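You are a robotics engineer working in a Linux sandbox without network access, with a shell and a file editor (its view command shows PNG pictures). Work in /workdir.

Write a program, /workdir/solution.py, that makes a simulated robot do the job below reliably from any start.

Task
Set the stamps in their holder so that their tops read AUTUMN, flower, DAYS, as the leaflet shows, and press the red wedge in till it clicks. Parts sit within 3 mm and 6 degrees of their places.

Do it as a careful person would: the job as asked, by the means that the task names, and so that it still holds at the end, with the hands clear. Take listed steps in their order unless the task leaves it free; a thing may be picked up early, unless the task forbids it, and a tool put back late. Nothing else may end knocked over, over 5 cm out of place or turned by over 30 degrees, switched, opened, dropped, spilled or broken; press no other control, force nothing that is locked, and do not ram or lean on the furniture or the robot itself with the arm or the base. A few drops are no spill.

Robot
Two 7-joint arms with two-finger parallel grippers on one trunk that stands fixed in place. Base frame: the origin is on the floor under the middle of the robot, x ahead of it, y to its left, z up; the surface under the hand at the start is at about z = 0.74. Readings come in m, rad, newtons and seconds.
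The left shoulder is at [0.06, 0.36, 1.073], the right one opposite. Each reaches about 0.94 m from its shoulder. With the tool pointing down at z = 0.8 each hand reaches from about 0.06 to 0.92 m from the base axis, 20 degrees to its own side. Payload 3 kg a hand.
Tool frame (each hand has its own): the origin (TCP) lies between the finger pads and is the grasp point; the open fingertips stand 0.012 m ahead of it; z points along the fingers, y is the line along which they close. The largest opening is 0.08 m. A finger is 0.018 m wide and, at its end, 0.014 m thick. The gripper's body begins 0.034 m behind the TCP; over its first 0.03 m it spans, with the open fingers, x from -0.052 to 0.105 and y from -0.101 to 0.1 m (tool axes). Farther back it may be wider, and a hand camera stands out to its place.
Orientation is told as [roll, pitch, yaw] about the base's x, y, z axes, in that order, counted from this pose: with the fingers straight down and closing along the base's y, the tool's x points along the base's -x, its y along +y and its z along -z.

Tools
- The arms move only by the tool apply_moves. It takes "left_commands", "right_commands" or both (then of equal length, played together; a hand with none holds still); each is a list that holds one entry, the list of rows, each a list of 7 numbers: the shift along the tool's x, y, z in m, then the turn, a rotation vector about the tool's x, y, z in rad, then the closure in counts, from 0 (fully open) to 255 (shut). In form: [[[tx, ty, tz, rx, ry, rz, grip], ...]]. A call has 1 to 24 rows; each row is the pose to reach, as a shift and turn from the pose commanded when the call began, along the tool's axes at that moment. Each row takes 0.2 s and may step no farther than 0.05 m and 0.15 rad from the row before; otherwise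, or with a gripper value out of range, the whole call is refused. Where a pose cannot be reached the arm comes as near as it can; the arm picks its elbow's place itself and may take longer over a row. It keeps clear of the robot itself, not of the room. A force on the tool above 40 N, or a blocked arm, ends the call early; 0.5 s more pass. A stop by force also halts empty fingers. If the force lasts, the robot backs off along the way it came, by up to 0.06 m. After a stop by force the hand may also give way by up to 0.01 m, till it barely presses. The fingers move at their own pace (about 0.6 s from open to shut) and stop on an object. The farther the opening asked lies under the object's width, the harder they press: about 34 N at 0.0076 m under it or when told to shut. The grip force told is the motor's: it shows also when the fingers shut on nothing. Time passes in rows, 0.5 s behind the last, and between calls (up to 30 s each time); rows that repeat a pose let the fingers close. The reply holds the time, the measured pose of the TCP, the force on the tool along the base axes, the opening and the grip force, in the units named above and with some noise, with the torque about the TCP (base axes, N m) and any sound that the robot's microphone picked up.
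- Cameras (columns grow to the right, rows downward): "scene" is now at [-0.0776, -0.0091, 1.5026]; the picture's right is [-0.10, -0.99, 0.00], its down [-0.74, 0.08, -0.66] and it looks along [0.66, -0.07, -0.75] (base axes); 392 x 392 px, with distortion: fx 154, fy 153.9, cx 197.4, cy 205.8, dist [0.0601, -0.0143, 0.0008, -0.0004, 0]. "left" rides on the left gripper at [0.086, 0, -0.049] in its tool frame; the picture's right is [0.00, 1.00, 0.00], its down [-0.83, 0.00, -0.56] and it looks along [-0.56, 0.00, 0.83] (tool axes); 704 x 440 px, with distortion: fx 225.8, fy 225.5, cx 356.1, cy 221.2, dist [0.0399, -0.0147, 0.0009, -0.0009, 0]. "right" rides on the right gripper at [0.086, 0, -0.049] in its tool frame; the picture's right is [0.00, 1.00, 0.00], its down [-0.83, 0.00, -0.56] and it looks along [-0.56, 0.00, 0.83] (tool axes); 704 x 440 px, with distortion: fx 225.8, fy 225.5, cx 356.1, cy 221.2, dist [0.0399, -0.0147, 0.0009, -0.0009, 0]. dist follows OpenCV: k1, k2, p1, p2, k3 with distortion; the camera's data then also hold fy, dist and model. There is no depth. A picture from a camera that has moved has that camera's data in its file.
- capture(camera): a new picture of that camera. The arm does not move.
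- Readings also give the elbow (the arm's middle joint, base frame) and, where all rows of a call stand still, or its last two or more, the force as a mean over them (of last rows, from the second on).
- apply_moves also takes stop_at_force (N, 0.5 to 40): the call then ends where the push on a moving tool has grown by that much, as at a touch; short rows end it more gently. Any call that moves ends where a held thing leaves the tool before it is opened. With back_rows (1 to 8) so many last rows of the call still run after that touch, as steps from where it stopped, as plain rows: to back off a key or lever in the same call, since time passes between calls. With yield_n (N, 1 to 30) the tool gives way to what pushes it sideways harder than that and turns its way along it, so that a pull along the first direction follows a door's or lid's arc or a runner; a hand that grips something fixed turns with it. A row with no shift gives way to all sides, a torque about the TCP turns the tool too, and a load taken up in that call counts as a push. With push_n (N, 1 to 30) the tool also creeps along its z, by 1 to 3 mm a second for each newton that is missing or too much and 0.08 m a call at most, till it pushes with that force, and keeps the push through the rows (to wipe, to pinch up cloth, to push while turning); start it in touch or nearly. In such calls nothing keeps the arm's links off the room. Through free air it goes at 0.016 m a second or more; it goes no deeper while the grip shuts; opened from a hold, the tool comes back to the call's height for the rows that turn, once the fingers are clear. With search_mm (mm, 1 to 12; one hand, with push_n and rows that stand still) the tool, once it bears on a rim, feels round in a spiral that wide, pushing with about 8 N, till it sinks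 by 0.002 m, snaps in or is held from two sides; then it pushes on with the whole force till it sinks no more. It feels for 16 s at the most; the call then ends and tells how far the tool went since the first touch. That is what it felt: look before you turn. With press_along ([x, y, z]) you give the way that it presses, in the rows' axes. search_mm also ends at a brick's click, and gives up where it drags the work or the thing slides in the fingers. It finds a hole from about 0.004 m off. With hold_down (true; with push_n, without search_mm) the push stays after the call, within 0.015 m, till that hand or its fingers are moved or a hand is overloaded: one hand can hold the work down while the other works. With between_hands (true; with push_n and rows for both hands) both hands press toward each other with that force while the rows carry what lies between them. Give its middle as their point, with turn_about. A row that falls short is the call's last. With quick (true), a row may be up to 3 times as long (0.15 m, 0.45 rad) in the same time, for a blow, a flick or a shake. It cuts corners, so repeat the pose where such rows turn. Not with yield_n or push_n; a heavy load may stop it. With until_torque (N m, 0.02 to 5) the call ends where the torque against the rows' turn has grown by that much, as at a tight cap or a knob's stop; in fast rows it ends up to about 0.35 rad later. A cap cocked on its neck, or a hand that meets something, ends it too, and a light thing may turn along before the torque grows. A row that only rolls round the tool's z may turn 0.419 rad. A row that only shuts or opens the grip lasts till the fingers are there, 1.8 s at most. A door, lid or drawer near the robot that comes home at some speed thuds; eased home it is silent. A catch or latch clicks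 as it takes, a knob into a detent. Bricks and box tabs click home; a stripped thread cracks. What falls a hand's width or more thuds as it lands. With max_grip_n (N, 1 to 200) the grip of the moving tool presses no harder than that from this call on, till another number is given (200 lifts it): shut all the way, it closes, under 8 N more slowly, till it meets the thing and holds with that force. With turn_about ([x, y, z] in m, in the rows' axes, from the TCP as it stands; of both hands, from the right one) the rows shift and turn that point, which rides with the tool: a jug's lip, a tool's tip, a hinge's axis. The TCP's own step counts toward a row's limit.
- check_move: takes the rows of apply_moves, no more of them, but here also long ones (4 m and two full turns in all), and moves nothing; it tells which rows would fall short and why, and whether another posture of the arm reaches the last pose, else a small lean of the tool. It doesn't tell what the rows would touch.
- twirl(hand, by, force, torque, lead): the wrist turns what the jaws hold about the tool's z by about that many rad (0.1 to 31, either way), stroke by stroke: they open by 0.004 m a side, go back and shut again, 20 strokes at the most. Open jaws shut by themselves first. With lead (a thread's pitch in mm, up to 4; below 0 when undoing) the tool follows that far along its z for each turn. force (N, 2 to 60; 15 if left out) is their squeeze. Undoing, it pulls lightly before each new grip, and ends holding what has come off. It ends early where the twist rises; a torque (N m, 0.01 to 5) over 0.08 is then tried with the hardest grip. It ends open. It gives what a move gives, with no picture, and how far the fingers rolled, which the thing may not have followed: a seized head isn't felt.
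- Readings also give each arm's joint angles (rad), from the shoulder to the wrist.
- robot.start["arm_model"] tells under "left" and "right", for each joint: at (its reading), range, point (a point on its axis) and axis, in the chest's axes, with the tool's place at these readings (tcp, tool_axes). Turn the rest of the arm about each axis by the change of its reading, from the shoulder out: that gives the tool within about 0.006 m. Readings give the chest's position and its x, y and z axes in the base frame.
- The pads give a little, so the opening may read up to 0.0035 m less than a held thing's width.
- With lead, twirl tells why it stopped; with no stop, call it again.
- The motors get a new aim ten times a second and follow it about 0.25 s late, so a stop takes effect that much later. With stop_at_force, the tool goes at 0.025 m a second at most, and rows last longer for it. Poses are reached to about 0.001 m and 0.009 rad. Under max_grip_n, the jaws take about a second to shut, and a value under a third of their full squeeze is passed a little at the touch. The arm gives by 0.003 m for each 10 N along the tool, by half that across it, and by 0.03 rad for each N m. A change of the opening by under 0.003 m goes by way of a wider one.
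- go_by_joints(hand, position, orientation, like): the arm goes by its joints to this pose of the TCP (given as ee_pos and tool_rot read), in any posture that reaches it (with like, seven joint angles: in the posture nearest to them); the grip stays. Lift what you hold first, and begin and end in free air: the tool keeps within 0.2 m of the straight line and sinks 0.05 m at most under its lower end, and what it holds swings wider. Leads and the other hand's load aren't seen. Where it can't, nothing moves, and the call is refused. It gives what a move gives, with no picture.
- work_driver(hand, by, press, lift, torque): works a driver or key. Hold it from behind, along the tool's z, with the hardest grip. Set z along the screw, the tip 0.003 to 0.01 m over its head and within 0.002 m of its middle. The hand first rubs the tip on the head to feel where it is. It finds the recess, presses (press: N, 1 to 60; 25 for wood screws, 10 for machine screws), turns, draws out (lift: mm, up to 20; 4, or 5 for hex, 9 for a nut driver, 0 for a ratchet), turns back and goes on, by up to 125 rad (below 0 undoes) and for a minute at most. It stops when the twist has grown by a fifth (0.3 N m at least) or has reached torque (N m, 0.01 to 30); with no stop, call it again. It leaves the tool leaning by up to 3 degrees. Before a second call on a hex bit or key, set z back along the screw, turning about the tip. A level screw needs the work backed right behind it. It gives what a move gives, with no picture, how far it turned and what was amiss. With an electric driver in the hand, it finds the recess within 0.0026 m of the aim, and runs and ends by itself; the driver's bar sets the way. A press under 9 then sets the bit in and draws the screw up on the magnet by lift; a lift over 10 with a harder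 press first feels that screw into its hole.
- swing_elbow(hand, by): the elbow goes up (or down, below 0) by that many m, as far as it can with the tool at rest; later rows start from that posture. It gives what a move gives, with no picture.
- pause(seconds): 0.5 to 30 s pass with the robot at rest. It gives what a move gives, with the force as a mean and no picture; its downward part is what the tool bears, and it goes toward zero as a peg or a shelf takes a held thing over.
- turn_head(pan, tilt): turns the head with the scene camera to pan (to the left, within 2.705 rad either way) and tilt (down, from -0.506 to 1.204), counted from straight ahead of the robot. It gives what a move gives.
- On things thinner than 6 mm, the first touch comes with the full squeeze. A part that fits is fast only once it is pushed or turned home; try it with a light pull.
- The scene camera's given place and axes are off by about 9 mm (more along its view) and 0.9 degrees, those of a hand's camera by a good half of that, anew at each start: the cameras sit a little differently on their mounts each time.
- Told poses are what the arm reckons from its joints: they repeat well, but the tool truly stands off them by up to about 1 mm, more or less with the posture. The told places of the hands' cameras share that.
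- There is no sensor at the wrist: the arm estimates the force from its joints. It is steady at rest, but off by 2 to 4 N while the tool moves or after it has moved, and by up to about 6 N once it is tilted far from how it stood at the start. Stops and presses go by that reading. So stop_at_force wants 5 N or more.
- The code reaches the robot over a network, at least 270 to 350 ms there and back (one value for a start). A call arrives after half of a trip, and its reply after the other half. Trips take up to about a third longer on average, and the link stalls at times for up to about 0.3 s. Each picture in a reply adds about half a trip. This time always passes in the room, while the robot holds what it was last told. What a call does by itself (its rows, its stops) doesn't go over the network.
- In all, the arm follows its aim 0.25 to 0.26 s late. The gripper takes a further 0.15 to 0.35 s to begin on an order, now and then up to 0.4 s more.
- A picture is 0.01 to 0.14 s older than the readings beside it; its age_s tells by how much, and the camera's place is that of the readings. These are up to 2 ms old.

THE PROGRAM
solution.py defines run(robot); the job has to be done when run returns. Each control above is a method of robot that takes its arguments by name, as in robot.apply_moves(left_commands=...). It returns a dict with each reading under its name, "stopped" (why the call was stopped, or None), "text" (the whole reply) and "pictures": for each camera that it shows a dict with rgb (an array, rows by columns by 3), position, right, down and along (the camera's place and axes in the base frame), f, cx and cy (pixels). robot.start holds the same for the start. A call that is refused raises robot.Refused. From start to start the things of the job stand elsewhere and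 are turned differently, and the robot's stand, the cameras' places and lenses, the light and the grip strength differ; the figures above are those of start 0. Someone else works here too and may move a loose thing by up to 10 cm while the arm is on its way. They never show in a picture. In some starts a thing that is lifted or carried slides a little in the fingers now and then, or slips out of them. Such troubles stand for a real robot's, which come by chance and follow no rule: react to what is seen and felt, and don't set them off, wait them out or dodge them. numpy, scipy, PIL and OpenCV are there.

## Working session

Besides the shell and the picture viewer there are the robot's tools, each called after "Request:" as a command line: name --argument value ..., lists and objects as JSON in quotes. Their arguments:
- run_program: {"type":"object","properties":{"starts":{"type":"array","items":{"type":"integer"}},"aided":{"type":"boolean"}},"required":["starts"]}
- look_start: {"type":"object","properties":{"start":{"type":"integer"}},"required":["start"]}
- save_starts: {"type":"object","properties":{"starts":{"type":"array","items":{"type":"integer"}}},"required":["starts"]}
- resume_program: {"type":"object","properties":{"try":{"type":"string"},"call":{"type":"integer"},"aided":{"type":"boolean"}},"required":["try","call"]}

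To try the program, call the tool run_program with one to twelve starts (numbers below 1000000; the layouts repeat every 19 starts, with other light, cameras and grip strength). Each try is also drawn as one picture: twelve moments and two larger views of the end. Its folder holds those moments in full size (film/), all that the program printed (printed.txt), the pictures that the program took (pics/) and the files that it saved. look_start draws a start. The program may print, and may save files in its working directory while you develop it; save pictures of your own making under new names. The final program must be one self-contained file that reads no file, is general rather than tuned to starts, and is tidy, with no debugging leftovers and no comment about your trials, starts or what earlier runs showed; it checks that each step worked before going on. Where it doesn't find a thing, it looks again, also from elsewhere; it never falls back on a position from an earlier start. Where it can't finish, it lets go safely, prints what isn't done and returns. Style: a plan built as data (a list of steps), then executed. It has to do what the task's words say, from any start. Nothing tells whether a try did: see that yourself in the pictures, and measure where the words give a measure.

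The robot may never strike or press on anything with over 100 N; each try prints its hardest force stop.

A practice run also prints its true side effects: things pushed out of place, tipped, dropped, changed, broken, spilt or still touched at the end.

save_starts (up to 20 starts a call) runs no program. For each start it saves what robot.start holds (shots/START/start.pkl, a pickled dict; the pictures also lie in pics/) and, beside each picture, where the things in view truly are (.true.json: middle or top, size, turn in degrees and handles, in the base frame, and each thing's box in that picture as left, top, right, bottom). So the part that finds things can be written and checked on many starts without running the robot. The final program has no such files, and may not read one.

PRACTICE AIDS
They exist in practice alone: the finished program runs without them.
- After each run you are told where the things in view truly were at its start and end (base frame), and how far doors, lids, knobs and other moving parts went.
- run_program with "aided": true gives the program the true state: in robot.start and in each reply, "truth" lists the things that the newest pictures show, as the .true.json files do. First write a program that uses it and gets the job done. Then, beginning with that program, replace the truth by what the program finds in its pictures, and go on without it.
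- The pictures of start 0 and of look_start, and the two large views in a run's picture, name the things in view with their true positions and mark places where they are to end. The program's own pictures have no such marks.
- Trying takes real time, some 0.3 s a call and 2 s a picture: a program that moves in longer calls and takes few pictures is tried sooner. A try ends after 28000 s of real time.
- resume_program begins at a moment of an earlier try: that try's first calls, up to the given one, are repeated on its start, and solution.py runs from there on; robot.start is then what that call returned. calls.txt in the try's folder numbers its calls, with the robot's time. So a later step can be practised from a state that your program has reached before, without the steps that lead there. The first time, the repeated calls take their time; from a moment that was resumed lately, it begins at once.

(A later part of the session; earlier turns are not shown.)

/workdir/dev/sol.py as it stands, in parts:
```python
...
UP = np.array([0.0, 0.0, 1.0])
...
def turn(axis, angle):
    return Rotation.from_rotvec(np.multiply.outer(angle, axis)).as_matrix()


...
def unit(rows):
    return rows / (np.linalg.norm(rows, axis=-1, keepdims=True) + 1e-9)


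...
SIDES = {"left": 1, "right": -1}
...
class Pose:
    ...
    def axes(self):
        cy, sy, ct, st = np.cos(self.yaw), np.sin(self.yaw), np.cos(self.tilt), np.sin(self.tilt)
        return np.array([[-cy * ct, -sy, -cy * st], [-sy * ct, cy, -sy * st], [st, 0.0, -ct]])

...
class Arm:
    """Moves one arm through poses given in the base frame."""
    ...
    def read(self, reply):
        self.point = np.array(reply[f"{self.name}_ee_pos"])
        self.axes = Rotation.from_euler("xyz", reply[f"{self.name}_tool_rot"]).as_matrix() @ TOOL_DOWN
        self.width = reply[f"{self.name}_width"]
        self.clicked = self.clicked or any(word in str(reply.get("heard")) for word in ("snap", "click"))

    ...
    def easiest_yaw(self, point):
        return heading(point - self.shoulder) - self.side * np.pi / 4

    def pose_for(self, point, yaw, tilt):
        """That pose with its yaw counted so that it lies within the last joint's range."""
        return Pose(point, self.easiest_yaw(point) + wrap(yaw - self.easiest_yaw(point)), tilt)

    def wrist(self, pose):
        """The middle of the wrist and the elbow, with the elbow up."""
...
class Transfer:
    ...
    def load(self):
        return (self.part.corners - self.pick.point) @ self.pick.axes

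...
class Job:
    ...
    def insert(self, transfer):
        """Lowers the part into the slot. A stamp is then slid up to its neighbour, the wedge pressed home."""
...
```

```bash
cd /workdir && n=$(grep -n "#96 " runs/010_start29/log.txt | cut -d: -f1); sed -n "$((n-7)),$((n+62))p" runs/010_start29/log.txt | grep -v "pic \|^   [A-Z]" | cut -c1-190 | awk 'NR<12 || !/^    #/'; python3 - <<'E'
import pickle
rec=pickle.load(open('/workdir/runs/010_start25/rec.pkl','rb'))
for m,kw,rep in rec[-12:]:
    if m=='apply_moves' and 'short' in rep['text']: print(rep['text'][:900]); print([k for k in rep])
E
```

```text
    #88 160s r n1 p[349.3, -499.7, 1000.2] r[-0.0, 0.0, 0.0] f[-0.1, -2.0, 0.1] w35.6 q4,7=2.862,-0.541 
    #89 165s r n17 p[809.6, -148.3, 862.3] r[-0.0, -10.0, -12.0] f[-0.5, -0.7, 1.7] w35.6 q4,7=1.257,0.742 
  choose U [809.7, -147.7, 776.0] yaw -13 up 1 [true U err [0.7, 0.3, 0.0] yaw -13.0 tilt 0] -> spot right pick [811.1, -148.1, 792.0] -13/-10 put [621.0, -51.5, 792.0] 0/-10 w0.022 cost 0.3
    #93 168s r n1 p[810.8, -148.3, 863.7] r[0.0, -10.0, -13.0] f[-0.1, -0.7, 0.6] w35.6 q4,7=1.255,0.761 
    #94 172s r n15 F p[810.9, -148.0, 791.4] r[0.0, -10.0, -13.0] f[-2.4, 0.2, 0.5] w35.6 q4,7=1.208,0.775 
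    #95 173s r n1 p[810.8, -148.0, 791.6] r[0.0, -10.0, -13.0] f[-1.6, 0.4, 2.2] w21.3 q4,7=1.21,0.775 
    #96 176s r n10 p[713.2, -99.3, 855.9] r[0.0, -10.0, -7.0] f[-4.2, -0.4, 0.4] w0.0 q4,7=1.689,0.846 {'stopped': 'stopped in row 8 (right hand): the held thing left the tool; the commanded
  MISHAP in advance stopped in row 8 (right hand): the held thing left the tool; the commanded pose is now the measured one
    #97 177s r n1 p[714.9, -99.0, 857.5] r[0.0, -10.0, -7.0] f[-1.1, -2.6, 0.6] w9.9 q4,7=1.689,0.848 
    #98 178s r n1 p[714.6, -99.6, 873.0] r[0.0, -10.0, -7.0] f[0.4, -0.2, 1.6] w9.9 q4,7=1.695,0.836 
ADVANCE 3 U t=178
STOCK holder [755.0, 128.8, 768.5] yaw -90 up 1 [true holder err [-0.0, -2.2, 0.5] yaw -90.0 tilt 0]
   wedge [607.3, -152.0, 776.0] yaw 38 up 1 [true wedge err [0.3, -0.0, 0.0] yaw -143.0 tilt 0]
   unread stamp [485.9, -83.2, 749.0] yaw 10 up 0 [true flower err [-1.1, -0.2, 0.0] yaw -66.0 tilt 90]
   unread stamp [805.7, -179.4, 769.0] yaw 173 up 0 [true U err [-0.3, -1.4, 0.0] yaw -6.0 tilt 90]
  inspected unread stamp -> unread stamp [807.9, -179.4, 769.0] yaw -6 up 0 [true U err [1.9, -1.4, 0.0] yaw -6.0 tilt 90]
  choose unread stamp [807.9, -179.4, 769.0] yaw -6 up 0 [true U err [1.9, -1.4, 0.0] yaw -6.0 tilt 90] -> spot right pick [806.5, -192.3, 776.0] 84/-35 put [532.9, 191.8, 789.0] 150/55 w0.0
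  choose unread stamp [807.9, -179.4, 769.0] yaw -6 up 0 [true U err [1.9, -1.4, 0.0] yaw -6.0 tilt 90] -> spot right pick [806.5, -192.3, 776.0] 84/-35 put [532.9, 191.8, 789.0] 150/55 w0.0
clock: 591.6
left_ee_pos: [0.5486, 0.1391, 0.8333]
left_tool_rot: [0.002, 0.236, 3.14]
left_ft_force: [2.2, 0.2, -1.7]
left_wrist_torque: [-0.2, 0.25, -0.05]
left_width: 0.0313
left_grasp_force: 0.1
left_joint angles: [-2.299, -0.698, 2.615, 1.768, -2.71, -0.569, 0.113]
left_elbow: [0.2629, 0.195, 1.2689]
left hand out of reach, approached as far as the arm can: row 7 (row 7: joint 6 at its end (1 is at the shoulder); short by 0.003 m and 0.105 rad)
right_ee_pos: [0.3504, -0.5003, 0.9995]
right_tool_rot: [0.003, 0.0, 0.004]
right_ft_force: [0.5, -0.6, 0.9]
right_wrist_torque: [0.09, 0.02, -0.07]
right_width: 0.0316
right_grasp_force: 0.0
right_joint angles: [-0.342, -0.632, -0.117, 2.859, -0.084, 0.915, -0.389]
right_elbow: [-0.057, -0.329, 1.376]
left joints allow a turn about the tool's z of: [3.84, -1.92]
chest position: [0.0003, 0.0, 1.0731]
chest axes: [[1.0, 0.0, -0.0001], [0.0, 1.
['stopped', 'text', 'clock', 'left_ee_pos', 'left_tool_rot', 'left_ft_force', 'left_wrist_torque', 'left_width', 'left_grasp_force', 'left_joint angles', 'left_elbow', 'left hand out of reach, approached as far as the arm can', 'right_ee_pos', 'right_tool_rot', 'right_ft_force', 'right_wrist_torque', 'right_width', 'right_grasp_force', 'right_joint angles', 'right_elbow', "left joints allow a turn about the tool's z of", 'chest position', 'chest axes', 'head pan, tilt', 'truth', 'pictures']
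clock: 594.8
left_ee_pos: [0.5423, 0.1471, 0.8534]
left_tool_rot: [0.01, 0.241, -3.074]
left_ft_force: [1.0, 1.3, -1.1]
left_wrist_torque: [-0.21, 0.11, -0.02]
left_width: 0.0313
left_grasp_force: 0.1
left_joint angles: [-2.327, -0.627, 2.67, 1.801, -2.841, -0.569, 0.281]
left_elbow: [0.255, 0.2081, 1.2859]
left hand out of reach, approached as far as the arm can: row 1 (row 1: joint 5, 6 at its end (1 is at the shoulder); short by 0.008 m and 0.07 rad)
right_ee_pos: [0.3503, -0.5003, 0.9995]
right_tool_rot: [0.003, 0.0, 0.004]
right_ft_force: [-0.1, 0.0, 0.5]
right_wrist_torque: [0.0, -0.04, -0.05]
right_width: 0.0316
right_grasp_force: 0.0
right_joint angles: [-0.342, -0.632, -0.117, 2.859, -0.084, 0.915, -0.389]
right_elbow: [-0.057, -0.329, 1.376]
left joints allow a turn about the tool's z of: [3.84, -1.92]
chest position: [0.0001, -0.0001, 1.0731]
chest axes: [[1.0, 0.0, 0.0001], [
['stopped', 'text', 'clock', 'left_ee_pos', 'left_tool_rot', 'left_ft_force', 'left_wrist_torque', 'left_width', 'left_grasp_force', 'left_joint angles', 'left_elbow', 'left hand out of reach, approached as far as the arm can', 'right_ee_pos', 'right_tool_rot', 'right_ft_force', 'right_wrist_torque', 'right_width', 'right_grasp_force', 'right_joint angles', 'right_elbow', "left joints allow a turn about the tool's z of", 'chest position', 'chest axes', 'head pan, tilt', 'truth', 'pictures']
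clock: 596.4
left_ee_pos: [0.5337, 0.1628, 0.8581]
left_tool_rot: [0.009, 0.239, -2.953]
left_ft_force: [2.2, -0.2, 0.8]
left_wrist_torque: [-0.06, 0.34, 0.04]
left_width: 0.0313
left_grasp_force: 0.2
left_joint angles: [-2.272, -0.607, 2.595, 1.852, -2.824, -0.571, 0.372]
left_elbow: [0.246, 0.2059, 1.2918]
left hand out of reach, approached as far as the arm can: row 2 (row 2: joint 5, 6 at its end (1 is at the shoulder); short by 0.017 m and 0.14 rad)
right_ee_pos: [0.3503, -0.5004, 0.9995]
right_tool_rot: [0.003, 0.0, 0.004]
right_ft_force: [0.6, 0.4, 0.7]
right_wrist_torque: [-0.08, -0.04, -0.06]
right_width: 0.0316
right_grasp_force: 0.0
right_joint angles: [-0.342, -0.632, -0.117, 2.859, -0.084, 0.915, -0.389]
right_elbow: [-0.057, -0.329, 1.376]
left joints allow a turn about the tool's z of: [4.014, -1.745]
chest position: [0.0002, -0.0001, 1.0731]
chest axes: [[1.0, 0.0, 0.0], 
['stopped', 'text', 'clock', 'left_ee_pos', 'left_tool_rot', 'left_ft_force', 'left_wrist_torque', 'left_width', 'left_grasp_force', 'left_joint angles', 'left_elbow', 'left hand out of reach, approached as far as the arm can', 'right_ee_pos', 'right_tool_rot', 'right_ft_force', 'right_wrist_torque', 'right_width', 'right_grasp_force', 'right_joint angles', 'right_elbow', "left joints allow a turn about the tool's z of", 'chest position', 'chest axes', 'head pan, tilt', 'truth', 'pictures']
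```

```bash
cd /workdir && cat > /tmp/t.py <<'E'
import sys; sys.path.insert(0,'/workdir/dev')
from u4 import *
A={n:Arm(Fake,n) for n in SIDES}; R=[]
for d in sorted(glob.glob('/workdir/runs/0*/rec.pkl')):
    if d[14:17]<'007': continue
    for n,(m,kw,rep) in enumerate(pickle.load(open(d,'rb'))):
        if m!='apply_moves': continue
        h='left' if 'left_commands' in kw else 'right'; a=A[h]; a.read(rep); a.aim_point,a.aim_axes=a.point,a.axes; p=a.pose; p=a.pose_for(p.point,p.yaw,p.tilt)
        w,e=a.wrist(p); f=unit(w-e); side=unit(np.cross(UP,f)); f=turn(side,0.21)@f; down=np.cross(side,f); z=p.axes[:,2]
        q=rep[h+'_joint angles']; R.append((d[14:-8],n,h[0],np.degrees(p.tilt),z@down,z@side,q[4],q[5],q[6],(p.yaw-a.easiest_yaw(p.point))*a.side))
X=np.array([r[3:] for r in R]); print(len(R)); b=np.arcsin(np.minimum(np.hypot(X[:,1],X[:,2]),1)); ok=(abs(X[:,3])<1.5)&(X[:,4]<1.3)
print('q6 err',np.percentile((X[:,4]-b)[ok],[1,10,50,90,99]).round(2),'q7-twist',np.percentile((X[:,5]+.785-X[:,6])[ok],[0,1,10,50,90,99,100]).round(2))
last=None
for r in R:
    if (r[4]<0.33 or abs(r[6])>1.3) and (r[0],round(r[3]))!=last: print(r[0],r[1],r[2],np.round(r[3:8],2)); last=(r[0],round(r[3]))
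E
python3 /tmp/t.py | head -50
```

```text
3659
q6 err [-0.13 -0.01  0.05  0.23  0.4 ] q7-twist [-0.89 -0.63 -0.27  0.18  0.46  0.7   1.3 ]
007_start18 170 r [-44.86  -0.2   -0.22   0.14  -0.36]
007_start7 243 l [-30.02  -0.24  -0.07  -2.2    0.07]
007_start7 269 l [38.39  0.45  0.62 -1.35  1.31]
007_start7 270 l [60.1  -0.13  0.8  -1.91  1.35]
007_start7 361 r [-29.97   0.04   0.37  -0.29   0.04]
007_start7 369 r [50.31  0.49 -0.76 -1.32  1.4 ]
007_start7 370 r [60.1   0.32 -0.87 -1.51  1.42]
008_start19 191 r [ 0.11  0.41 -0.   -1.32  1.04]
008_start19 200 r [-29.68   0.08  -0.41  -0.3    0.09]
008_start19 209 r [59.99 -0.44 -0.53 -2.2   0.73]
008_start19 239 r [50.08 -0.33 -0.43 -2.13  0.53]
008_start19 240 r [59.87 -0.56 -0.4  -2.45  0.74]
008_start20 290 l [-20.17   0.21   0.03   1.38   0.63]
008_start22 127 l [-30.19   0.06   0.36  -1.34   0.42]
008_start22 136 l [59.87 -0.48  0.43 -2.35  0.72]
008_start22 167 r [54.6  -0.36 -0.44 -2.23  0.88]
008_start22 168 r [60.28 -0.48 -0.44 -2.41  0.97]
008_start22 280 l [-29.91   0.16   0.28   0.36   0.2 ]
008_start24 65 l [-19.88   0.31  -0.29  -0.     0.33]
008_start37 175 r [59.93  0.28 -0.86  0.46  0.76]
008_start37 194 l [-16.67   0.3   -0.17  -0.71   0.42]
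008_start37 195 l [-19.6    0.15  -0.04  -0.78   0.25]
008_start37 220 r [-24.81   0.22  -0.19   1.42   0.76]
008_start37 263 r [-20.     0.82   0.32   1.34   1.35]
008_start37 312 r [-16.9    0.61  -0.12   1.38   1.09]
008_start37 314 r [-17.53   0.64   0.18   1.48   1.18]
010_start21 210 l [-9.8   0.21  0.02 -0.86  0.34]
010_start25 60 l [-20.11   0.21   0.18  -0.84   0.34]
010_start25 333 l [-30.08   0.08   0.41   1.35   0.5 ]
010_start25 342 l [59.82 -0.55  0.41 -2.51  0.47]
010_start25 347 l [13.52  0.18  0.1  -2.71 -0.57]
010_start29 146 r [54.89  0.42 -0.82 -1.51  1.46]
010_start29 223 l [-29.91   0.28   0.44  -1.24   0.75]
010_start29 232 l [59.82 -0.54  0.42 -2.41  0.81]
010_start33 38 l [ 0.    0.24  0.   -0.47  0.27]
010_start33 186 l [-29.79   0.21   0.48   0.1    0.25]
010_start33 195 l [59.82 -0.62  0.37 -2.54  0.73]
010_start33 214 l [-0.17  0.3   0.   -0.23  0.3 ]
010_start33 275 l [-25.33  -0.17  -0.05   0.53  -0.23]
010_start33 276 l [-29.91  -0.2    0.04   1.03  -0.52]
010_start33 330 l [44.86 -0.42  0.29 -2.4   0.57]
010_start33 338 l [-4.509e+01 -2.600e-01  2.000e-01  2.850e+00  4.000e-02]
010_start33 358 l [-0.17  0.3  -0.    0.81  0.44]
010_start41 107 l [-30.08   0.06   0.36  -1.24   0.36]
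010_start41 116 l [59.59 -0.47  0.42 -2.35  0.72]
010_start41 146 r [54.32 -0.36 -0.44 -2.18  0.71]
010_start41 147 r [60.22 -0.48 -0.43 -2.37  0.83]
```

```bash
cd /workdir && ls && wc -l src/*.py && cat src/a_head.py
```

```text
dev
lst.py
pics
runs
shots
solution.py
src
start0
v
  232 src/a_head.py
  379 src/b_vision.py
  195 src/c_arm.py
  256 src/d_plan.py
  354 src/e_job.py
 1416 total
"""Sets the stamps AUTUMN, flower, DAYS in their holder and locks them with the red wedge.

The hand cameras survey the bench and are calibrated on the stamps' labels. Each part is then
looked at closely, stood up or moved within reach if need be, lowered into the slot by feel and
checked in a picture. Lengths are in metres and angles in radians, except where it says otherwise.
"""
import contextlib
import heapq
import itertools
from collections import Counter
from dataclasses import dataclass, replace
from typing import Callable

import cv2
import numpy as np
from scipy.optimize import least_squares
from scipy.spatial import ConvexHull
from scipy.spatial.transform import Rotation

# ------------------------------------------------------------------ the things of the job

FLOWER, WEDGE, UNREAD, HOLDER = "flower", "wedge", "unread stamp", "holder"
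ROW = [*"AUTUMN", FLOWER, *"DAYS"]
REVERSIBLE = {"N", "O", FLOWER, WEDGE}          # these look the same after half a turn

MM = 0.001
UP = np.array([0.0, 0.0, 1.0])
TABLE_Z, BOARD_Z, LEDGE_Z, RIM_Z = 0.740, 0.758, 0.762, 0.779
STAMP_SIZE = np.array([0.018, 0.022, 0.036])    # along the line of text, up the letter, foot to top
WEDGE_SIZE = np.array([0.012, 0.022, 0.036])
HOLDER_SIZE = np.array([0.256, 0.035, 0.021])
HEIGHT = STAMP_SIZE[2]
SLOT_END = 0.1064                               # from the holder's middle to either end of its slot
WEDGE_HOME_Z = 0.783                            # height of the wedge's middle once it has clicked
TRIANGLE_X = 0.119                              # the red mark at the wedge's end of the holder

# Blocks in the holder's frame (x along the text, y up the letters): x, y, half sizes, top.
BOARD = (0.0, -0.077, 0.345, 0.165, BOARD_Z)
HOLDER_BLOCKS = [(0.0, 0.0, SLOT_END, 0.0115, LEDGE_Z),
                 (0.0, 0.0145, 0.128, 0.003, RIM_Z), (0.0, -0.0145, 0.128, 0.003, RIM_Z),
                 (0.1173, 0.0, 0.011, 0.0175, RIM_Z), (-0.1173, 0.0, 0.011, 0.0175, RIM_Z)]
FITTINGS = [(0.123, 0.0, 0.015, 0.027, 0.768), (-0.123, 0.0, 0.015, 0.027, 0.768),  # holder's jig
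            (0.200, -0.008, 0.020, 0.025, 0.771),                                   # wooden nest
            (-0.505, -0.085, 0.115, 0.165, 0.773)]                                  # cloth
LEAFLET_FOOT, LEAFLET_HALF_WIDTH, LEAFLET_SLOPE = 0.106, 0.23, np.radians(60)

# The marks on the labels as strokes, in millimetres from the label's middle.
GLYPHS = {
    "A": [[(-5.35, -8.3), (0, 6.1), (5.35, -8.3)], [(-3, -2.2), (3, -2.2)]],
    "U": [[(-5, 9), (-5, -2.6), (-3.9, -5), (-1.6, -6.3), (1.6, -6.3), (3.9, -5), (5, -2.6), (5, 9)]],
    "T": [[(-5.15, 6.3), (5.15, 6.3)], [(0, 6.3), (0, -6.5)]],
    "M": [[(-5.1, -9), (-5, 6.2), (0, -0.5), (5, 6.2), (5.1, -9)]],
    "N": [[(-5.1, -9), (-5.1, 6.45), (5.1, -6.45), (5.1, 9)]],
    "D": [[(-5, 6.25), (-5, -6.25), (1, -6), (3.5, -4.4), (5, -1.7), (5, 1.7), (3.5, 4.4), (1, 6),
           (-5, 6.25)]],
    "Y": [[(-4.8, 7.3), (0, 0.3), (4.8, 7.3)], [(0, 0.3), (0, -6.6)]],
    "S": [[(2.8, 5), (1.6, 6.1), (-1.5, 5.9), (-3, 4), (-2.2, 1.6), (2.2, -1.4), (3, -3.8), (2.1, -5.6),
           (-1, -6.4), (-3.2, -4.9)]],
    "E": [[(3.1, 6.2), (-3.2, 6.2), (-3.2, -6.2), (3.2, -6.2)], [(-3.2, 0), (2.9, 0)]],
    "O": [[(5.25 * np.cos(a), 6.35 * np.sin(a)) for a in np.radians(range(0, 361, 20))]],
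    "R": [[(-4.6, -9), (-4.6, 6.3), (-0.2, 6.1), (1.5, 4.6), (1.6, 2.3), (-0.1, 0.2), (-4.3, 0)],
          [(-0.6, 0), (5.1, -8.2)]],
    FLOWER: [[(0, -5.9), (0, 5.9)], [(-5.1, -3), (5.1, 3)], [(-5.1, 3), (5.1, -3)]],
}


class Stuck(Exception):
    """A step of the plan can't be finished."""


class Mishap(Exception):
    """Something didn't go as expected; the step looks again and has another try."""


# ------------------------------------------------------------------ geometry

def turn(axis, angle):
    return Rotation.from_rotvec(np.multiply.outer(angle, axis)).as_matrix()


def heading(vector):
    return np.arctan2(vector[1], vector[0])


def wrap(angle):
    return (angle + np.pi) % (2 * np.pi) - np.pi


def unit(rows):
    return rows / (np.linalg.norm(rows, axis=-1, keepdims=True) + 1e-9)


def grid(*axes):
    return np.array(list(itertools.product(*axes)), float)


def box_corners(size):
    return grid(*[(-0.5, 0.5)] * 3) * size


def climb(score, start, step, halvings=4):
    """Pattern search for the largest value of `score`, which rates many rows of values at once."""
    best, step = np.array(start, float), np.array(step, float)
    moves = grid(*[(0, -1, 1)] * len(best))
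    for _ in range(5 * halvings):
        scores = score(best + moves * step)
        pick = int(np.argmax(scores))
        best = best + moves[pick] * step
        if pick == 0:
            step, halvings = step / 2, halvings - 1
            if not halvings:
                break
    return best, float(scores[pick])


@dataclass(eq=False)
class Part:
    """A stamp, the wedge or the holder. The columns of `axes` go with its sizes."""
    name: str
    centre: np.ndarray
    axes: np.ndarray

    @property
    def size(self):
        return {WEDGE: WEDGE_SIZE, HOLDER: HOLDER_SIZE}.get(self.name, STAMP_SIZE)

    @property
    def uprightness(self):
        """1 on its foot, 0 lying, -1 on its head."""
        return round(self.axes[2, 2])

    @property
    def half_height(self):
        return abs(self.axes[2]) @ self.size / 2

    @property
    def top(self):
        return self.centre + UP * self.half_height

    @property
    def corners(self):
        return self.centre + box_corners(self.size) @ self.axes.T

    def distance(self, point):
        return np.linalg.norm((self.centre - point)[:2])

    def room(self, point):
        """How far a point lies outside its outline, seen from above."""
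        return np.max(block_gaps([self.block()], point[None])[:2])

    def block(self):
        """Its outline as an obstacle: x, y, heading, half sizes, top."""
        a, b = np.sort(np.argsort(abs(self.axes[2]))[:2])
        return [*self.centre[:2], heading(self.axes[:, a]), self.size[a] / 2, self.size[b] / 2, self.top[2]]


def block_gaps(blocks, points):
    """How far each point lies outside each block: along its length, along its width and above it."""
    x, y, angle, half_x, half_y, top = np.asarray(blocks).T[:, :, None]
    dx, dy = points[:, 0] - x, points[:, 1] - y
    return (abs(np.cos(angle) * dx + np.sin(angle) * dy) - half_x,
            abs(np.cos(angle) * dy - np.sin(angle) * dx) - half_y, points[:, 2] - top)


class Bench:
    """What is known of the work place."""

    def __init__(self, holder):
        self.holder = holder
        self.board = replace(holder)
        self.row = []           # the stamps that stand in their places, from the first on
        self.parts = []         # all other parts

    def fixtures(self):
        return [[*(frame.centre + frame.axes @ [x, y, 0])[:2], heading(frame.axes[:, 0]), *rest]
                for frame, blocks in ((self.board, [BOARD] + FITTINGS), (self.holder, HOLDER_BLOCKS))
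                for x, y, *rest in blocks]

    def blocks(self, *without):
        return np.array(self.fixtures() + [part.block() for part in self.row + self.parts if part not in without])

    def spot(self, x, y, z):
        """The point at (x, y) from the board's middle, in the holder's axes."""
        return np.r_[(self.board.centre + self.board.axes @ [BOARD[0] + x, BOARD[1] + y, 0])[:2], z]

    def levels(self, point):
        """The heights of the surfaces on which a part with its middle over `point` may rest."""
        blocks = np.array(self.fixtures())
        outside = np.maximum(*block_gaps(blocks, point[None])[:2])[:, 0]
        lowest = max([TABLE_Z, *blocks[outside < -0.004, 5]])
        return sorted({z for z in [TABLE_Z, *blocks[outside < 0.012, 5]] if z >= lowest})

    def clearances(self, points, radii, blocks):
        """The least distance of some balls from the table, the leaflet and, if it is small, each block."""
        along, back, _ = ((points - self.board.centre) @ self.board.axes).T
        radii, table = np.broadcast_to(radii, len(points)), points[:, 2] - TABLE_Z
        leaflet = np.maximum(table * np.cos(LEAFLET_SLOPE) - (back - LEAFLET_FOOT) * np.sin(LEAFLET_SLOPE),
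                             abs(along) - LEAFLET_HALF_WIDTH)
        low = table - radii < 0.075
        gaps = np.sqrt(sum(np.maximum(gap, 0) ** 2 for gap in block_gaps(blocks, points[low]))) - radii[low]
        return np.concatenate([((table, leaflet) - radii).min(axis=1), gaps.min(axis=1, initial=1.0)])

    def place(self, index):
        """The part of that number in the row as it is to stand; the wedge comes after the stamps."""
        x = -SLOT_END + STAMP_SIZE[0] * (index + 0.5)
        name, z = (ROW[index], LEDGE_Z + HEIGHT / 2) if index < len(ROW) else (WEDGE, WEDGE_HOME_Z)
        if name == WEDGE:
            x = (x - STAMP_SIZE[0] / 2 + SLOT_END) / 2
        return Part(name, np.r_[(self.holder.centre + x * self.holder.axes[:, 0])[:2], z], self.holder.axes)

    def is_seated(self, stamp, index):
        place = self.place(index)
        straight = stamp.axes[:, 0] @ place.axes[:, 0]
        return (stamp.name == place.name and stamp.distance(place.centre) < 0.004
                and abs(stamp.centre[2] - place.centre[2]) < 0.002
                and (abs(straight) if stamp.name in REVERSIBLE else straight) > 0.995)

    def add(self, part):
        """Notes a part in place of whatever was thought to be there."""
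        self.parts = [other for other in self.parts if other.distance(part.centre) > 0.012] + [part]

    def forget(self, part):
        self.parts = [other for other in self.parts if other.distance(part.centre) > 0.005]

    def named(self, name):
        return [part for part in self.parts if part.name == name]

    def missing_stamps(self):
        """How many stamps of the row have been seen neither with their label up nor otherwise."""
        unseen = Counter(ROW) - Counter(part.name for part in self.row + self.parts)
        return sum(unseen.values()) - len(self.named(UNREAD))
```

```bash
cd /workdir && cat src/c_arm.py src/d_plan.py
```

```text
# ------------------------------------------------------------------ the arms

SIDES = {"left": 1, "right": -1}
TOOL_DOWN = np.diag([-1.0, 1.0, -1.0])
FULL_OPENING = 0.08
CAMERA_IN_TOOL = np.array([0.086, 0.0, -0.049])
TIP_AHEAD, FINGER_HALF_WIDTH = 0.012, 0.009
UPPER_ARM, FOREARM, ARM_SPAN = 0.327, 0.393, 0.719
WRIST_BEHIND, WRIST_ASIDE = 0.207, 0.088
# The underside of the hand as (half its width along tool y, outline in tool x and z).
HAND_SHELL = [(0.102, [(-0.032, -0.09), (-0.028, -0.05), (-0.02, -0.034), (0.02, -0.034), (0.028, -0.05),
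                       (0.032, -0.09)]),
              (0.050, [(-0.054, -0.085), (-0.054, -0.046), (-0.032, -0.046)]),
              (0.066, [(0.03, -0.07), (0.094, -0.048), (0.102, -0.054), (0.113, -0.073)])]


def shell_points():
    rows = []
    for half_width, outline in HAND_SHELL:
        for a, b in zip(outline, outline[1:]):
            for x, z in np.linspace(a, b, int(np.hypot(*np.subtract(a, b)) / 0.012) + 2):
                rows += [(x, y, z) for y in np.linspace(-half_width, half_width, int(half_width / 0.006))]
    return np.unique(np.round(rows, 4), axis=0)


SHELL_POINTS = shell_points()
FINGER_GRID = grid((-1, 1), (-FINGER_HALF_WIDTH, 0, FINGER_HALF_WIDTH), (0, 0.5, 1), np.linspace(TIP_AHEAD, -0.034, 8))


def finger_points(opening):
    """Points on one finger and then the other, in the tool's frame. They thicken toward the hand."""
    side, x, across, z = FINGER_GRID.T
    return np.column_stack([x, side * (opening / 2 + across * (0.014 + 0.26 * (TIP_AHEAD - z))), z])


@dataclass
class Pose:
    """A pose of the TCP in which the fingers close along a level line. Tilt is about that line."""
    point: np.ndarray
    yaw: float
    tilt: float

    @property
    def axes(self):
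        cy, sy, ct, st = np.cos(self.yaw), np.sin(self.yaw), np.cos(self.tilt), np.sin(self.tilt)
        return np.array([[-cy * ct, -sy, -cy * st], [-sy * ct, cy, -sy * st], [st, 0.0, -ct]])

    def shifted(self, shift):
        return replace(self, point=self.point + shift)

    def at_height(self, z):
        return replace(self, point=np.r_[self.point[:2], z])

    def toward(self, other, share):
        return Pose(self.point + share * (other.point - self.point), self.yaw + share * (other.yaw - self.yaw),
                    self.tilt + share * (other.tilt - self.tilt))

    def near(self, other, distance, angle):
        return (np.linalg.norm(other.point - self.point) < distance
                and max(abs(other.yaw - self.yaw), abs(other.tilt - self.tilt)) < angle)

    def to_base(self, points):
        return self.point + points @ self.axes.T


class Arm:
    """Moves one arm through poses given in the base frame."""

    def __init__(self, robot, name):
        self.robot, self.name, self.side = robot, name, SIDES[name]
        self.shoulder = np.array(robot.start["chest position"]) + [0.06, 0.36 * self.side, 0.0]
        self.rest = Pose(np.array([0.35, 0.5 * self.side, 1.0]), 0.0, 0.0)
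        self.load = np.zeros((0, 3))        # the corners of what it carries, in the tool's frame
        self.clicked = False
        self.read(robot.start)
        self.grip = round(255 * max(1 - self.width / FULL_OPENING, 0))
        self.aim_point, self.aim_axes, self.yaw = self.point, self.axes, 0.0
        self.yaw = self.pose.yaw

    def read(self, reply):
        self.point = np.array(reply[f"{self.name}_ee_pos"])
        self.axes = Rotation.from_euler("xyz", reply[f"{self.name}_tool_rot"]).as_matrix() @ TOOL_DOWN
        self.width = reply[f"{self.name}_width"]
        self.clicked = self.clicked or any(word in str(reply.get("heard")) for word in ("snap", "click"))

    @property
    def pose(self):
        """The pose last commanded, its yaw counted on from the one before."""
        yaw = self.yaw + wrap(heading(self.aim_axes[:, 1]) - np.pi / 2 - self.yaw)
        return Pose(self.aim_point, yaw, np.arctan2(self.aim_axes[2, 0], -self.aim_axes[2, 2]))

    @property
    def is_shut(self):
        return self.grip == 255

    # Where the arm gets to, and what room it takes.

    def easiest_yaw(self, point):
        return heading(point - self.shoulder) - self.side * np.pi / 4

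    def pose_for(self, point, yaw, tilt):
        """That pose with its yaw counted so that it lies within the last joint's range."""
        return Pose(point, self.easiest_yaw(point) + wrap(yaw - self.easiest_yaw(point)), tilt)

    def wrist(self, pose):
        """The middle of the wrist and the elbow, with the elbow up."""
        along = pose.axes[:, 2]
        wrist = behind = pose.point - WRIST_BEHIND * along
        for _ in range(2):
            span = np.linalg.norm(wrist - self.shoulder)
            out = (wrist - self.shoulder) / span
            ahead = min((span ** 2 + UPPER_ARM ** 2 - FOREARM ** 2) / (2 * span), UPPER_ARM)
            elbow = self.shoulder + ahead * out + np.sqrt(UPPER_ARM ** 2 - ahead ** 2) * (UP - out[2] * out)
            aside = behind - elbow - (behind - elbow) @ along * along
            wrist = behind - WRIST_ASIDE * aside / np.linalg.norm(aside)
        return wrist, elbow

    def span(self, pose):
        return np.linalg.norm(self.wrist(pose)[0] - self.shoulder)

    def strain(self, pose):
        """A cost that grows toward the arm's limits and is infinite past them."""
        span, twist = self.span(pose), abs(pose.yaw - self.easiest_yaw(pose.point))
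        if span > ARM_SPAN - 0.001 or twist > 2.35:
            return np.inf
        return sum(max(excess, 0) ** 2 for excess in ((span - 0.66) / 0.04, (span - 0.71) / 0.005, (twist - 1.7) / 0.5))

    def body(self, pose):
        """The hand and the wrist as balls: their middles and radii."""
        wrist, elbow = self.wrist(pose)
        points = [pose.to_base(SHELL_POINTS), pose.to_base(np.outer([-0.12, -0.17, -0.22, -0.26], UP)),
                  wrist + np.outer([0.0, 0.2, 0.4], elbow - wrist)]
        return np.vstack(points), np.repeat([0.002, 0.055, 0.075], [len(group) for group in points])

    # Moving.

    def rows(self, poses):
        rows, before = [], np.zeros(3)
        for pose in poses:
            short = Rotation.from_matrix(self.aim_axes.T @ pose.axes).as_rotvec()
            before = min(short, short - 2 * np.pi * unit(short), key=lambda way: np.linalg.norm(way - before))
            rows.append([*map(float, self.aim_axes.T @ (pose.point - self.aim_point)), *map(float, before), self.grip])
        return rows

    def follow(self, poses, step=0.044, **options):
        """Goes through the poses in short rows. Returns why it was stopped, or None."""
        path = []
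        for a, b in zip([self.pose, *poses], poses):
            count = max(np.linalg.norm(b.point - a.point) / step, np.hypot(b.yaw - a.yaw, b.tilt - a.tilt) / 0.135, 1)
            path += [a.toward(b, share) for share in np.linspace(0, 1, int(np.ceil(count)) + 1)[1:]]
        for first in range(0, len(path), 20):
            rows = path[first:first + 20]
            reply = self.robot.apply_moves(**{f"{self.name}_commands": [self.rows(rows)]}, **options)
            self.read(reply)
            goal = rows[-1]
            trust = 1.0 if reply["stopped"] or np.linalg.norm(goal.point - self.point) > 0.004 else 0.3
            self.aim_point = goal.point + trust * (self.point - goal.point)
            self.aim_axes = goal.axes @ Rotation.from_rotvec(
                trust * Rotation.from_matrix(goal.axes.T @ self.axes).as_rotvec()).as_matrix()
            self.yaw = goal.yaw
            self.yaw = self.pose.yaw
            if reply["stopped"]:
                return reply["stopped"]
        return None

    def move(self, *poses):
        """A move through free air, which has to arrive."""
        stopped = self.follow(poses)
        if stopped or np.linalg.norm(self.point - poses[-1].point) > 0.005:
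            raise Mishap(stopped or f"the {self.name} arm fell short")

    def feel(self, pose, force):
        """A slow move that ends at a touch. Returns whether it ended early."""
        return self.follow([pose], step=0.005, stop_at_force=force) is not None

    def set_opening(self, width):
        grip = round(255 * (1 - width / FULL_OPENING))
        if grip != self.grip:
            self.grip = grip
            self.follow([self.pose])

    def can_follow(self, poses):
        """Asks the robot whether the arm gets through these poses from where it is."""
        path = [a.toward(b, share) for a, b in zip([self.pose, *poses], poses)
                for share in np.linspace(0, 1, int(abs(b.yaw - a.yaw) / 1.2) + 2)[1:]]
        reply = self.robot.check_move(**{f"{self.name}_commands": [self.rows(path)]})
        return not any("would fall short" in key and value for key, value in reply.items())

    def picture(self):
        """A picture from the hand, with the bodies that block its sight."""
        bodies = [*np.split(finger_points(self.width), 2), self.load]
        hidden = [self.point + body @ self.axes.T for body in bodies if len(body)]
        return self.name, self.robot.capture(camera=self.name)["pictures"][self.name], hidden


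# ------------------------------------------------------------------ choosing grips and ways

SKYLINE = np.array([[0, 0, 0, 9, 9, 0.80]])     # a block over everything that stands on the bench
MILD = [-30, -26, -23, -20, -10, 0, 10, 20, 23, 26, 30]     # tilts in degrees for a plain grip
STEEP = [-35, -30, 35, 40, 45, 50]              # tilts in degrees for a grip that is to tip a part up
INSERT_GAP = 0.006                              # a stamp is lowered this far from its neighbour


@dataclass
class Transfer:
    """One pick and one put: `part` is gripped at `pick`, let go at `put` and then rests as `result`."""
    arm: Arm
    part: Part
    pick: Pose
    width: float
    opening: float
    cost: float
    put: Pose = None
    result: Part = None

    @property
    def load(self):
        return (self.part.corners - self.pick.point) @ self.pick.axes

    def ending_at(self, result):
        """The same grip with the part taken to the upright place `result`."""
        motion = result.axes @ self.part.axes.T
        point = result.centre + motion @ (self.pick.point - self.part.centre)
        put = self.arm.pose_for(point, self.pick.yaw + heading(motion[:, 0]), self.pick.tilt)
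        return replace(self, put=put, result=result)


def cheapest_first(options):
    """Yields transfers by their cost. Options are (least cost, function that works out the transfer)."""
    queue = [(bound, number, finish) for number, (bound, finish) in enumerate(options)]
    heapq.heapify(queue)
    while queue and np.isfinite(queue[0][0]):
        _, number, item = heapq.heappop(queue)
        if isinstance(item, Transfer):
            yield item
        else:
            transfer = item()
            heapq.heappush(queue, (transfer.cost, number, transfer))


def finger_depth(tilt):
    """How far the fingers' lowest corner is under the TCP."""
    return TIP_AHEAD * np.cos(tilt) + FINGER_HALF_WIDTH * abs(np.sin(tilt))


class Planner:
    """Finds grips, resting places and ways that are within reach and clear of everything."""

    def __init__(self, bench, arms):
        self.bench, self.arms = bench, arms
        self.failed = []        # poses at which a try went wrong

    def risk(self, arm, pose, opening, blocks):
        """The cost of having the hand at that pose; infinite if it can't be there."""
        strain = arm.strain(pose)
        if np.isinf(strain):
            return strain
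        blocks = blocks[np.hypot(*(blocks[:, :2] - pose.point[:2]).T) - np.hypot(*blocks[:, 3:5].T) < 0.14 + 0.2 * abs(pose.tilt)]
        fingers = self.bench.clearances(pose.to_base(finger_points(opening)), 0, blocks)
        gaps = np.r_[fingers, self.bench.clearances(*arm.body(pose), blocks) * 0.7]
        if gaps.min() < 0.0018:
            return np.inf
        repeats = sum(pose.near(other, 0.015, 0.15) for other in self.failed)
        return strain + (np.maximum(1 - gaps / 0.009, 0) ** 2).sum() * 4 + 2 * repeats

    @staticmethod
    def effort(arm, pose):
        return 0.1 * abs(pose.yaw - arm.pose.yaw) + np.linalg.norm(pose.point - arm.pose.point)

    @staticmethod
    def grip_points(part, axis, pose, tipping):
        """Where on the part the TCP may go with the hand turned as in `pose`, each with a cost."""
        if part.uprightness:
            shift = 0.0
            if part.uprightness == 1 and axis == 1:
                # The fingers keep off the side that comes to stand against the stamp before.
                lean = pose.axes[:, 2] @ part.axes[:, 0]
                shift = 0.001 - part.size[0] / 2 + max(FINGER_HALF_WIDTH * np.cos(pose.tilt) - TIP_AHEAD * lean,
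                                                       (FINGER_HALF_WIDTH + 0.002 * lean) / np.cos(pose.tilt))
            return [(0.0, part.top - 0.002 * UP + shift * part.axes[:, 0])]
        middle = np.r_[part.centre[:2], part.centre[2] - part.half_height + finger_depth(pose.tilt) + 0.003]
        if tipping:
            from_the_top = pose.axes[:, 2] @ part.axes[:, 2] < 0
            return [(0.0, middle + (HEIGHT / 2 - 0.005) * part.axes[:, 2])] * int(from_the_top)
        aside = np.cross(UP, part.axes[:, axis]) * (0.005 if axis == 2 else 0.012)
        return [(0.0, middle), (0.5, middle + aside), (0.5, middle - aside)]

    def grips(self, part, axes, tilts, blocks, tipping=False):
        """The ways to take a part with the fingers closing along one of these of its axes, best first."""
        found = []
        level_axes = [axis for axis in axes if abs(part.axes[2, axis]) < 0.5]
        for arm, axis, sign, tilt in itertools.product(self.arms, level_axes, (1, -1), np.radians(tilts)):
            turned = arm.pose_for(part.centre, heading(sign * part.axes[:, axis]) - np.pi / 2, tilt)
            for cost, point in self.grip_points(part, axis, turned, tipping):
                pose, width = replace(turned, point=point), part.size[axis]
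                risk, opening = self.risk(arm, pose, width + 0.014, blocks), width + 0.014
                if risk > 0.7:
                    risk, opening = min((risk, opening), (self.risk(arm, pose, width + 0.007, blocks) + 0.7, width + 0.007))
                cost += risk + self.effort(arm, pose) + (0 if tipping else (tilt / 0.45) ** 2)
                found += [Transfer(arm, part, pose, width, opening, cost)] if np.isfinite(cost) else []
        return sorted(found, key=lambda transfer: transfer.cost)

    def grip_cost(self, part, axes, blocks):
        return min((grip.cost for grip in self.grips(part, axes, MILD, blocks)), default=np.inf)

    def obstacle(self, part, place):
        """The part of the job, if any, that keeps the fingers from `part` or from its place."""
        movable = [other for other in self.bench.parts if other.name in [*ROW, WEDGE, UNREAD]]
        for target, axes, allowance in ((place, [1], 2.5), (part, [0, 1, 2], 6.0)):
            for other in sorted(movable, key=lambda other: other.distance(target.centre)):
                if other is not part and other.distance(target.centre) < 0.06:
                    cleared = self.grip_cost(target, axes, self.bench.blocks(part, other))
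                    if self.grip_cost(target, axes, self.bench.blocks(part)) > cleared + allowance:
                        return other
        return None

    def with_put_cost(self, transfer, blocks):
        """Adds the cost of turning the hand and of letting go."""
        turning = 0.1 * abs(transfer.put.yaw - transfer.pick.yaw)
        risk = self.risk(transfer.arm, transfer.put, transfer.width + 0.009, blocks)
        return replace(transfer, cost=transfer.cost + turning + risk)

    def to_holder(self, part, place, blocks):
        """The transfers that take a standing part straight to its place."""
        flips = (0, np.pi) if part.name in REVERSIBLE else (0,)
        grips = [grip for flip in flips if part.uprightness == 1 and part.name == place.name
                 for grip in self.grips(replace(part, axes=part.axes @ turn(UP, flip)), [1], MILD, blocks)]
        return cheapest_first([(grip.cost, lambda grip=grip: self.with_put_cost(grip.ending_at(place), blocks))
                               for grip in grips])

    def free_spots(self, blocks):
        """Empty places on the board or the table before it, with a cost: best where both arms reach."""
        spots = []
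        for x, y in grid(np.arange(-0.3, 0.301, 0.03), np.arange(-0.26, 0.021, 0.02)):
            point = self.bench.spot(x, y, 0)
            levels = self.bench.levels(point)
            point[2] = levels[-1]
            room = np.maximum(*block_gaps(blocks[blocks[:, 5] > point[2] + 0.001], point[None])[:2]).min()
            inset = min(BOARD[2] - abs(x), BOARD[3] - abs(y))
            if levels in ([TABLE_Z], [BOARD_Z]) and room > 0.033 and abs(inset) > 0.02:
                far = max(np.linalg.norm((point - arm.shoulder)[:2]) for arm in self.arms)
                spots.append((8 * max(far - 0.70, 0) + 30 * max(0.06 - room, 0) + 0.5 * (inset < 0), point))
        return sorted(spots, key=lambda spot: spot[0])[:40]

    def to_free_spot(self, grips, blocks, uprightness):
        """The transfers that leave a part on a free spot, tipped over if need be to rest like that."""
        def finish(grip, point, cost, yaw, tip, lean):
            put = grip.arm.pose_for(point, yaw, grip.pick.tilt + tip - np.sign(tip) * lean)
            corners = grip.load @ put.axes.T
            put = put.shifted(-np.r_[corners.mean(0)[:2], min(corners[:, 2].min(), -finger_depth(put.tilt) - 0.003)])
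            result = Part(grip.part.name, point, Pose(point, yaw, grip.pick.tilt + tip).axes
                          @ grip.pick.axes.T @ grip.part.axes)
            result.centre = point + UP * result.half_height
            return self.with_put_cost(replace(grip, put=put, result=result, cost=cost), blocks)

        options, spots = [], self.free_spots(blocks)
        for grip in grips[:12]:
            for tip in (0, np.pi / 2, -np.pi / 2):
                axes = replace(grip.pick, tilt=grip.pick.tilt + tip).axes @ grip.pick.axes.T @ grip.part.axes
                if round(axes[2, 2]) != uprightness:
                    continue
                # A stamp that is let go leaning a little rights itself; the narrow wedge doesn't.
                for lean in np.radians([0, 5, 10] if tip and grip.part.name != WEDGE else [0]):
                    if not -0.8 < grip.pick.tilt + tip - np.sign(tip) * lean < 1.06:
                        continue
                    for (cost, point), yaw in itertools.product(spots, np.radians(range(0, 360, 30))):
                        given = (grip, point, grip.cost + cost + 8 * lean, yaw, tip, lean)
                        options.append((given[2] + 0.3 + bool(tip), lambda given=given: finish(*given)))
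        return cheapest_first(options)

    def forward(self, part, place, blocks):
        """The transfers that make headway: a standing part goes to the holder, any other is tipped up."""
        if part.uprightness == 1:
            return self.to_holder(part, place, blocks)
        return self.to_free_spot(self.grips(part, [0, 1], STEEP, blocks, True), blocks, part.uprightness + 1)

    def transfers(self, part, place):
        """What may be done next with a part, the best first. Without a `place` it is just put aside.

        Where going forward is awkward or can't be done, it is first moved to a spot from which it can.
        """
        blocks = self.bench.blocks(part)
        ranked, fair = [], 5.0
        if place:
            ranked = [(transfer.cost, transfer) for transfer in itertools.islice(self.forward(part, place, blocks), 10)]
            fair = min(self.grip_cost(place, [1], blocks), 15) + 2.5 if part.uprightness == 1 else fair
            yield from (transfer for cost, transfer in ranked if cost < fair)
            ranked = [(cost, transfer) for cost, transfer in ranked if cost >= fair]
        moves = self.to_free_spot(self.grips(part, [0, 1, 2], MILD, blocks), blocks, part.uprightness)
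        good = 0
        for transfer in itertools.islice(moves, 0, 160, 2):
            if not place:
                onward = [0.0]
            elif part.uprightness == 1:
                onward = [then.cost for then in itertools.islice(self.to_holder(transfer.result, place, blocks), 1)]
            else:
                onward = [then.cost + 2 for then in self.grips(transfer.result, [0, 1], STEEP, blocks, True)]
            ranked.append((transfer.cost + min(onward, default=30) + 1.5, transfer))
            good += min(onward, default=30) < fair + 1
            if good == 4:
                break
        yield from (transfer for _, transfer in sorted(ranked, key=lambda entry: entry[0]))

    def route(self, arm, goal):
        """Up, across just high enough to clear everything, and down to `goal`."""
        start = arm.pose
        furthest = max(arm.span(start), arm.span(goal), 0.69)
        count = int(max(np.linalg.norm(goal.point - start.point) / 0.036,
                        np.hypot(goal.yaw - start.yaw, goal.tilt - start.tilt) / 0.134)) + 2
        tool = np.vstack([finger_points(arm.width), arm.load])
        for z in np.arange(0.82, 1.1, 0.008):
            a, b = (pose.at_height(max(z, pose.point[2])) for pose in (start, goal))
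            across = [a.toward(b, share) for share in np.linspace(0, 1, count)]
            inward = [(arm.shoulder - pose.point) * [1, 1, 0] for pose in across]
            across = [pose.shifted(way / np.linalg.norm(way) * max(arm.span(pose) - furthest, 0))
                      for pose, way in zip(across[1:-1], inward[1:-1])]
            if all(min(self.bench.clearances(*arm.body(pose), SKYLINE).min(),
                       self.bench.clearances(pose.to_base(tool), 0, SKYLINE).min()) > 0.01 for pose in [a, *across, b]):
                rise, sink = a.point[2] - start.point[2] > 0.002, b.point[2] - goal.point[2] > 0.002
                return [a, a] * int(rise) + across + [b, b] * int(sink) + [goal]
        raise Stuck("there is no clear way for the hand")

    @staticmethod
    def hover(pose):
        """The pose straight over `pose` from which the camera has a good look at the place."""
        return pose.shifted(UP * max(0.052, 0.105 - (pose.axes @ CAMERA_IN_TOOL)[2]))

    def viewpoints(self, part, bearings):
        """One arm, and for it poses that put its camera on these sides of the part, as far as it can."""
        plans = []
        for arm in self.arms:
            poses, total = [], 0.0
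            for bearing in bearings:
                options = []
                for tilt, back in itertools.product((0.0, -0.3, 0.3), (0.015, -0.025)):
                    point = np.r_[part.centre[:2] + back * np.array([np.cos(bearing), np.sin(bearing)]),
                                  0.83 + 0.1 * max(-tilt, 0)]
                    pose = arm.pose_for(point, bearing + np.pi, tilt)
                    options.append((self.risk(arm, pose, arm.width, SKYLINE) + abs(tilt) + (back < 0), pose))
                cost, pose = min(options, key=lambda option: option[0])
                poses += [pose] if cost < 5 else []
                total += min(cost, 5)
            poses.sort(key=lambda pose: pose.yaw)
            if poses:
                poses = min(poses, poses[::-1], key=lambda order: self.effort(arm, order[0]))
                plans.append((total + self.effort(arm, poses[0]), arm, poses))
        if not plans:
            raise Stuck(f"the {part.name} is out of reach")
        return min(plans, key=lambda plan: plan[0])[1:]
```

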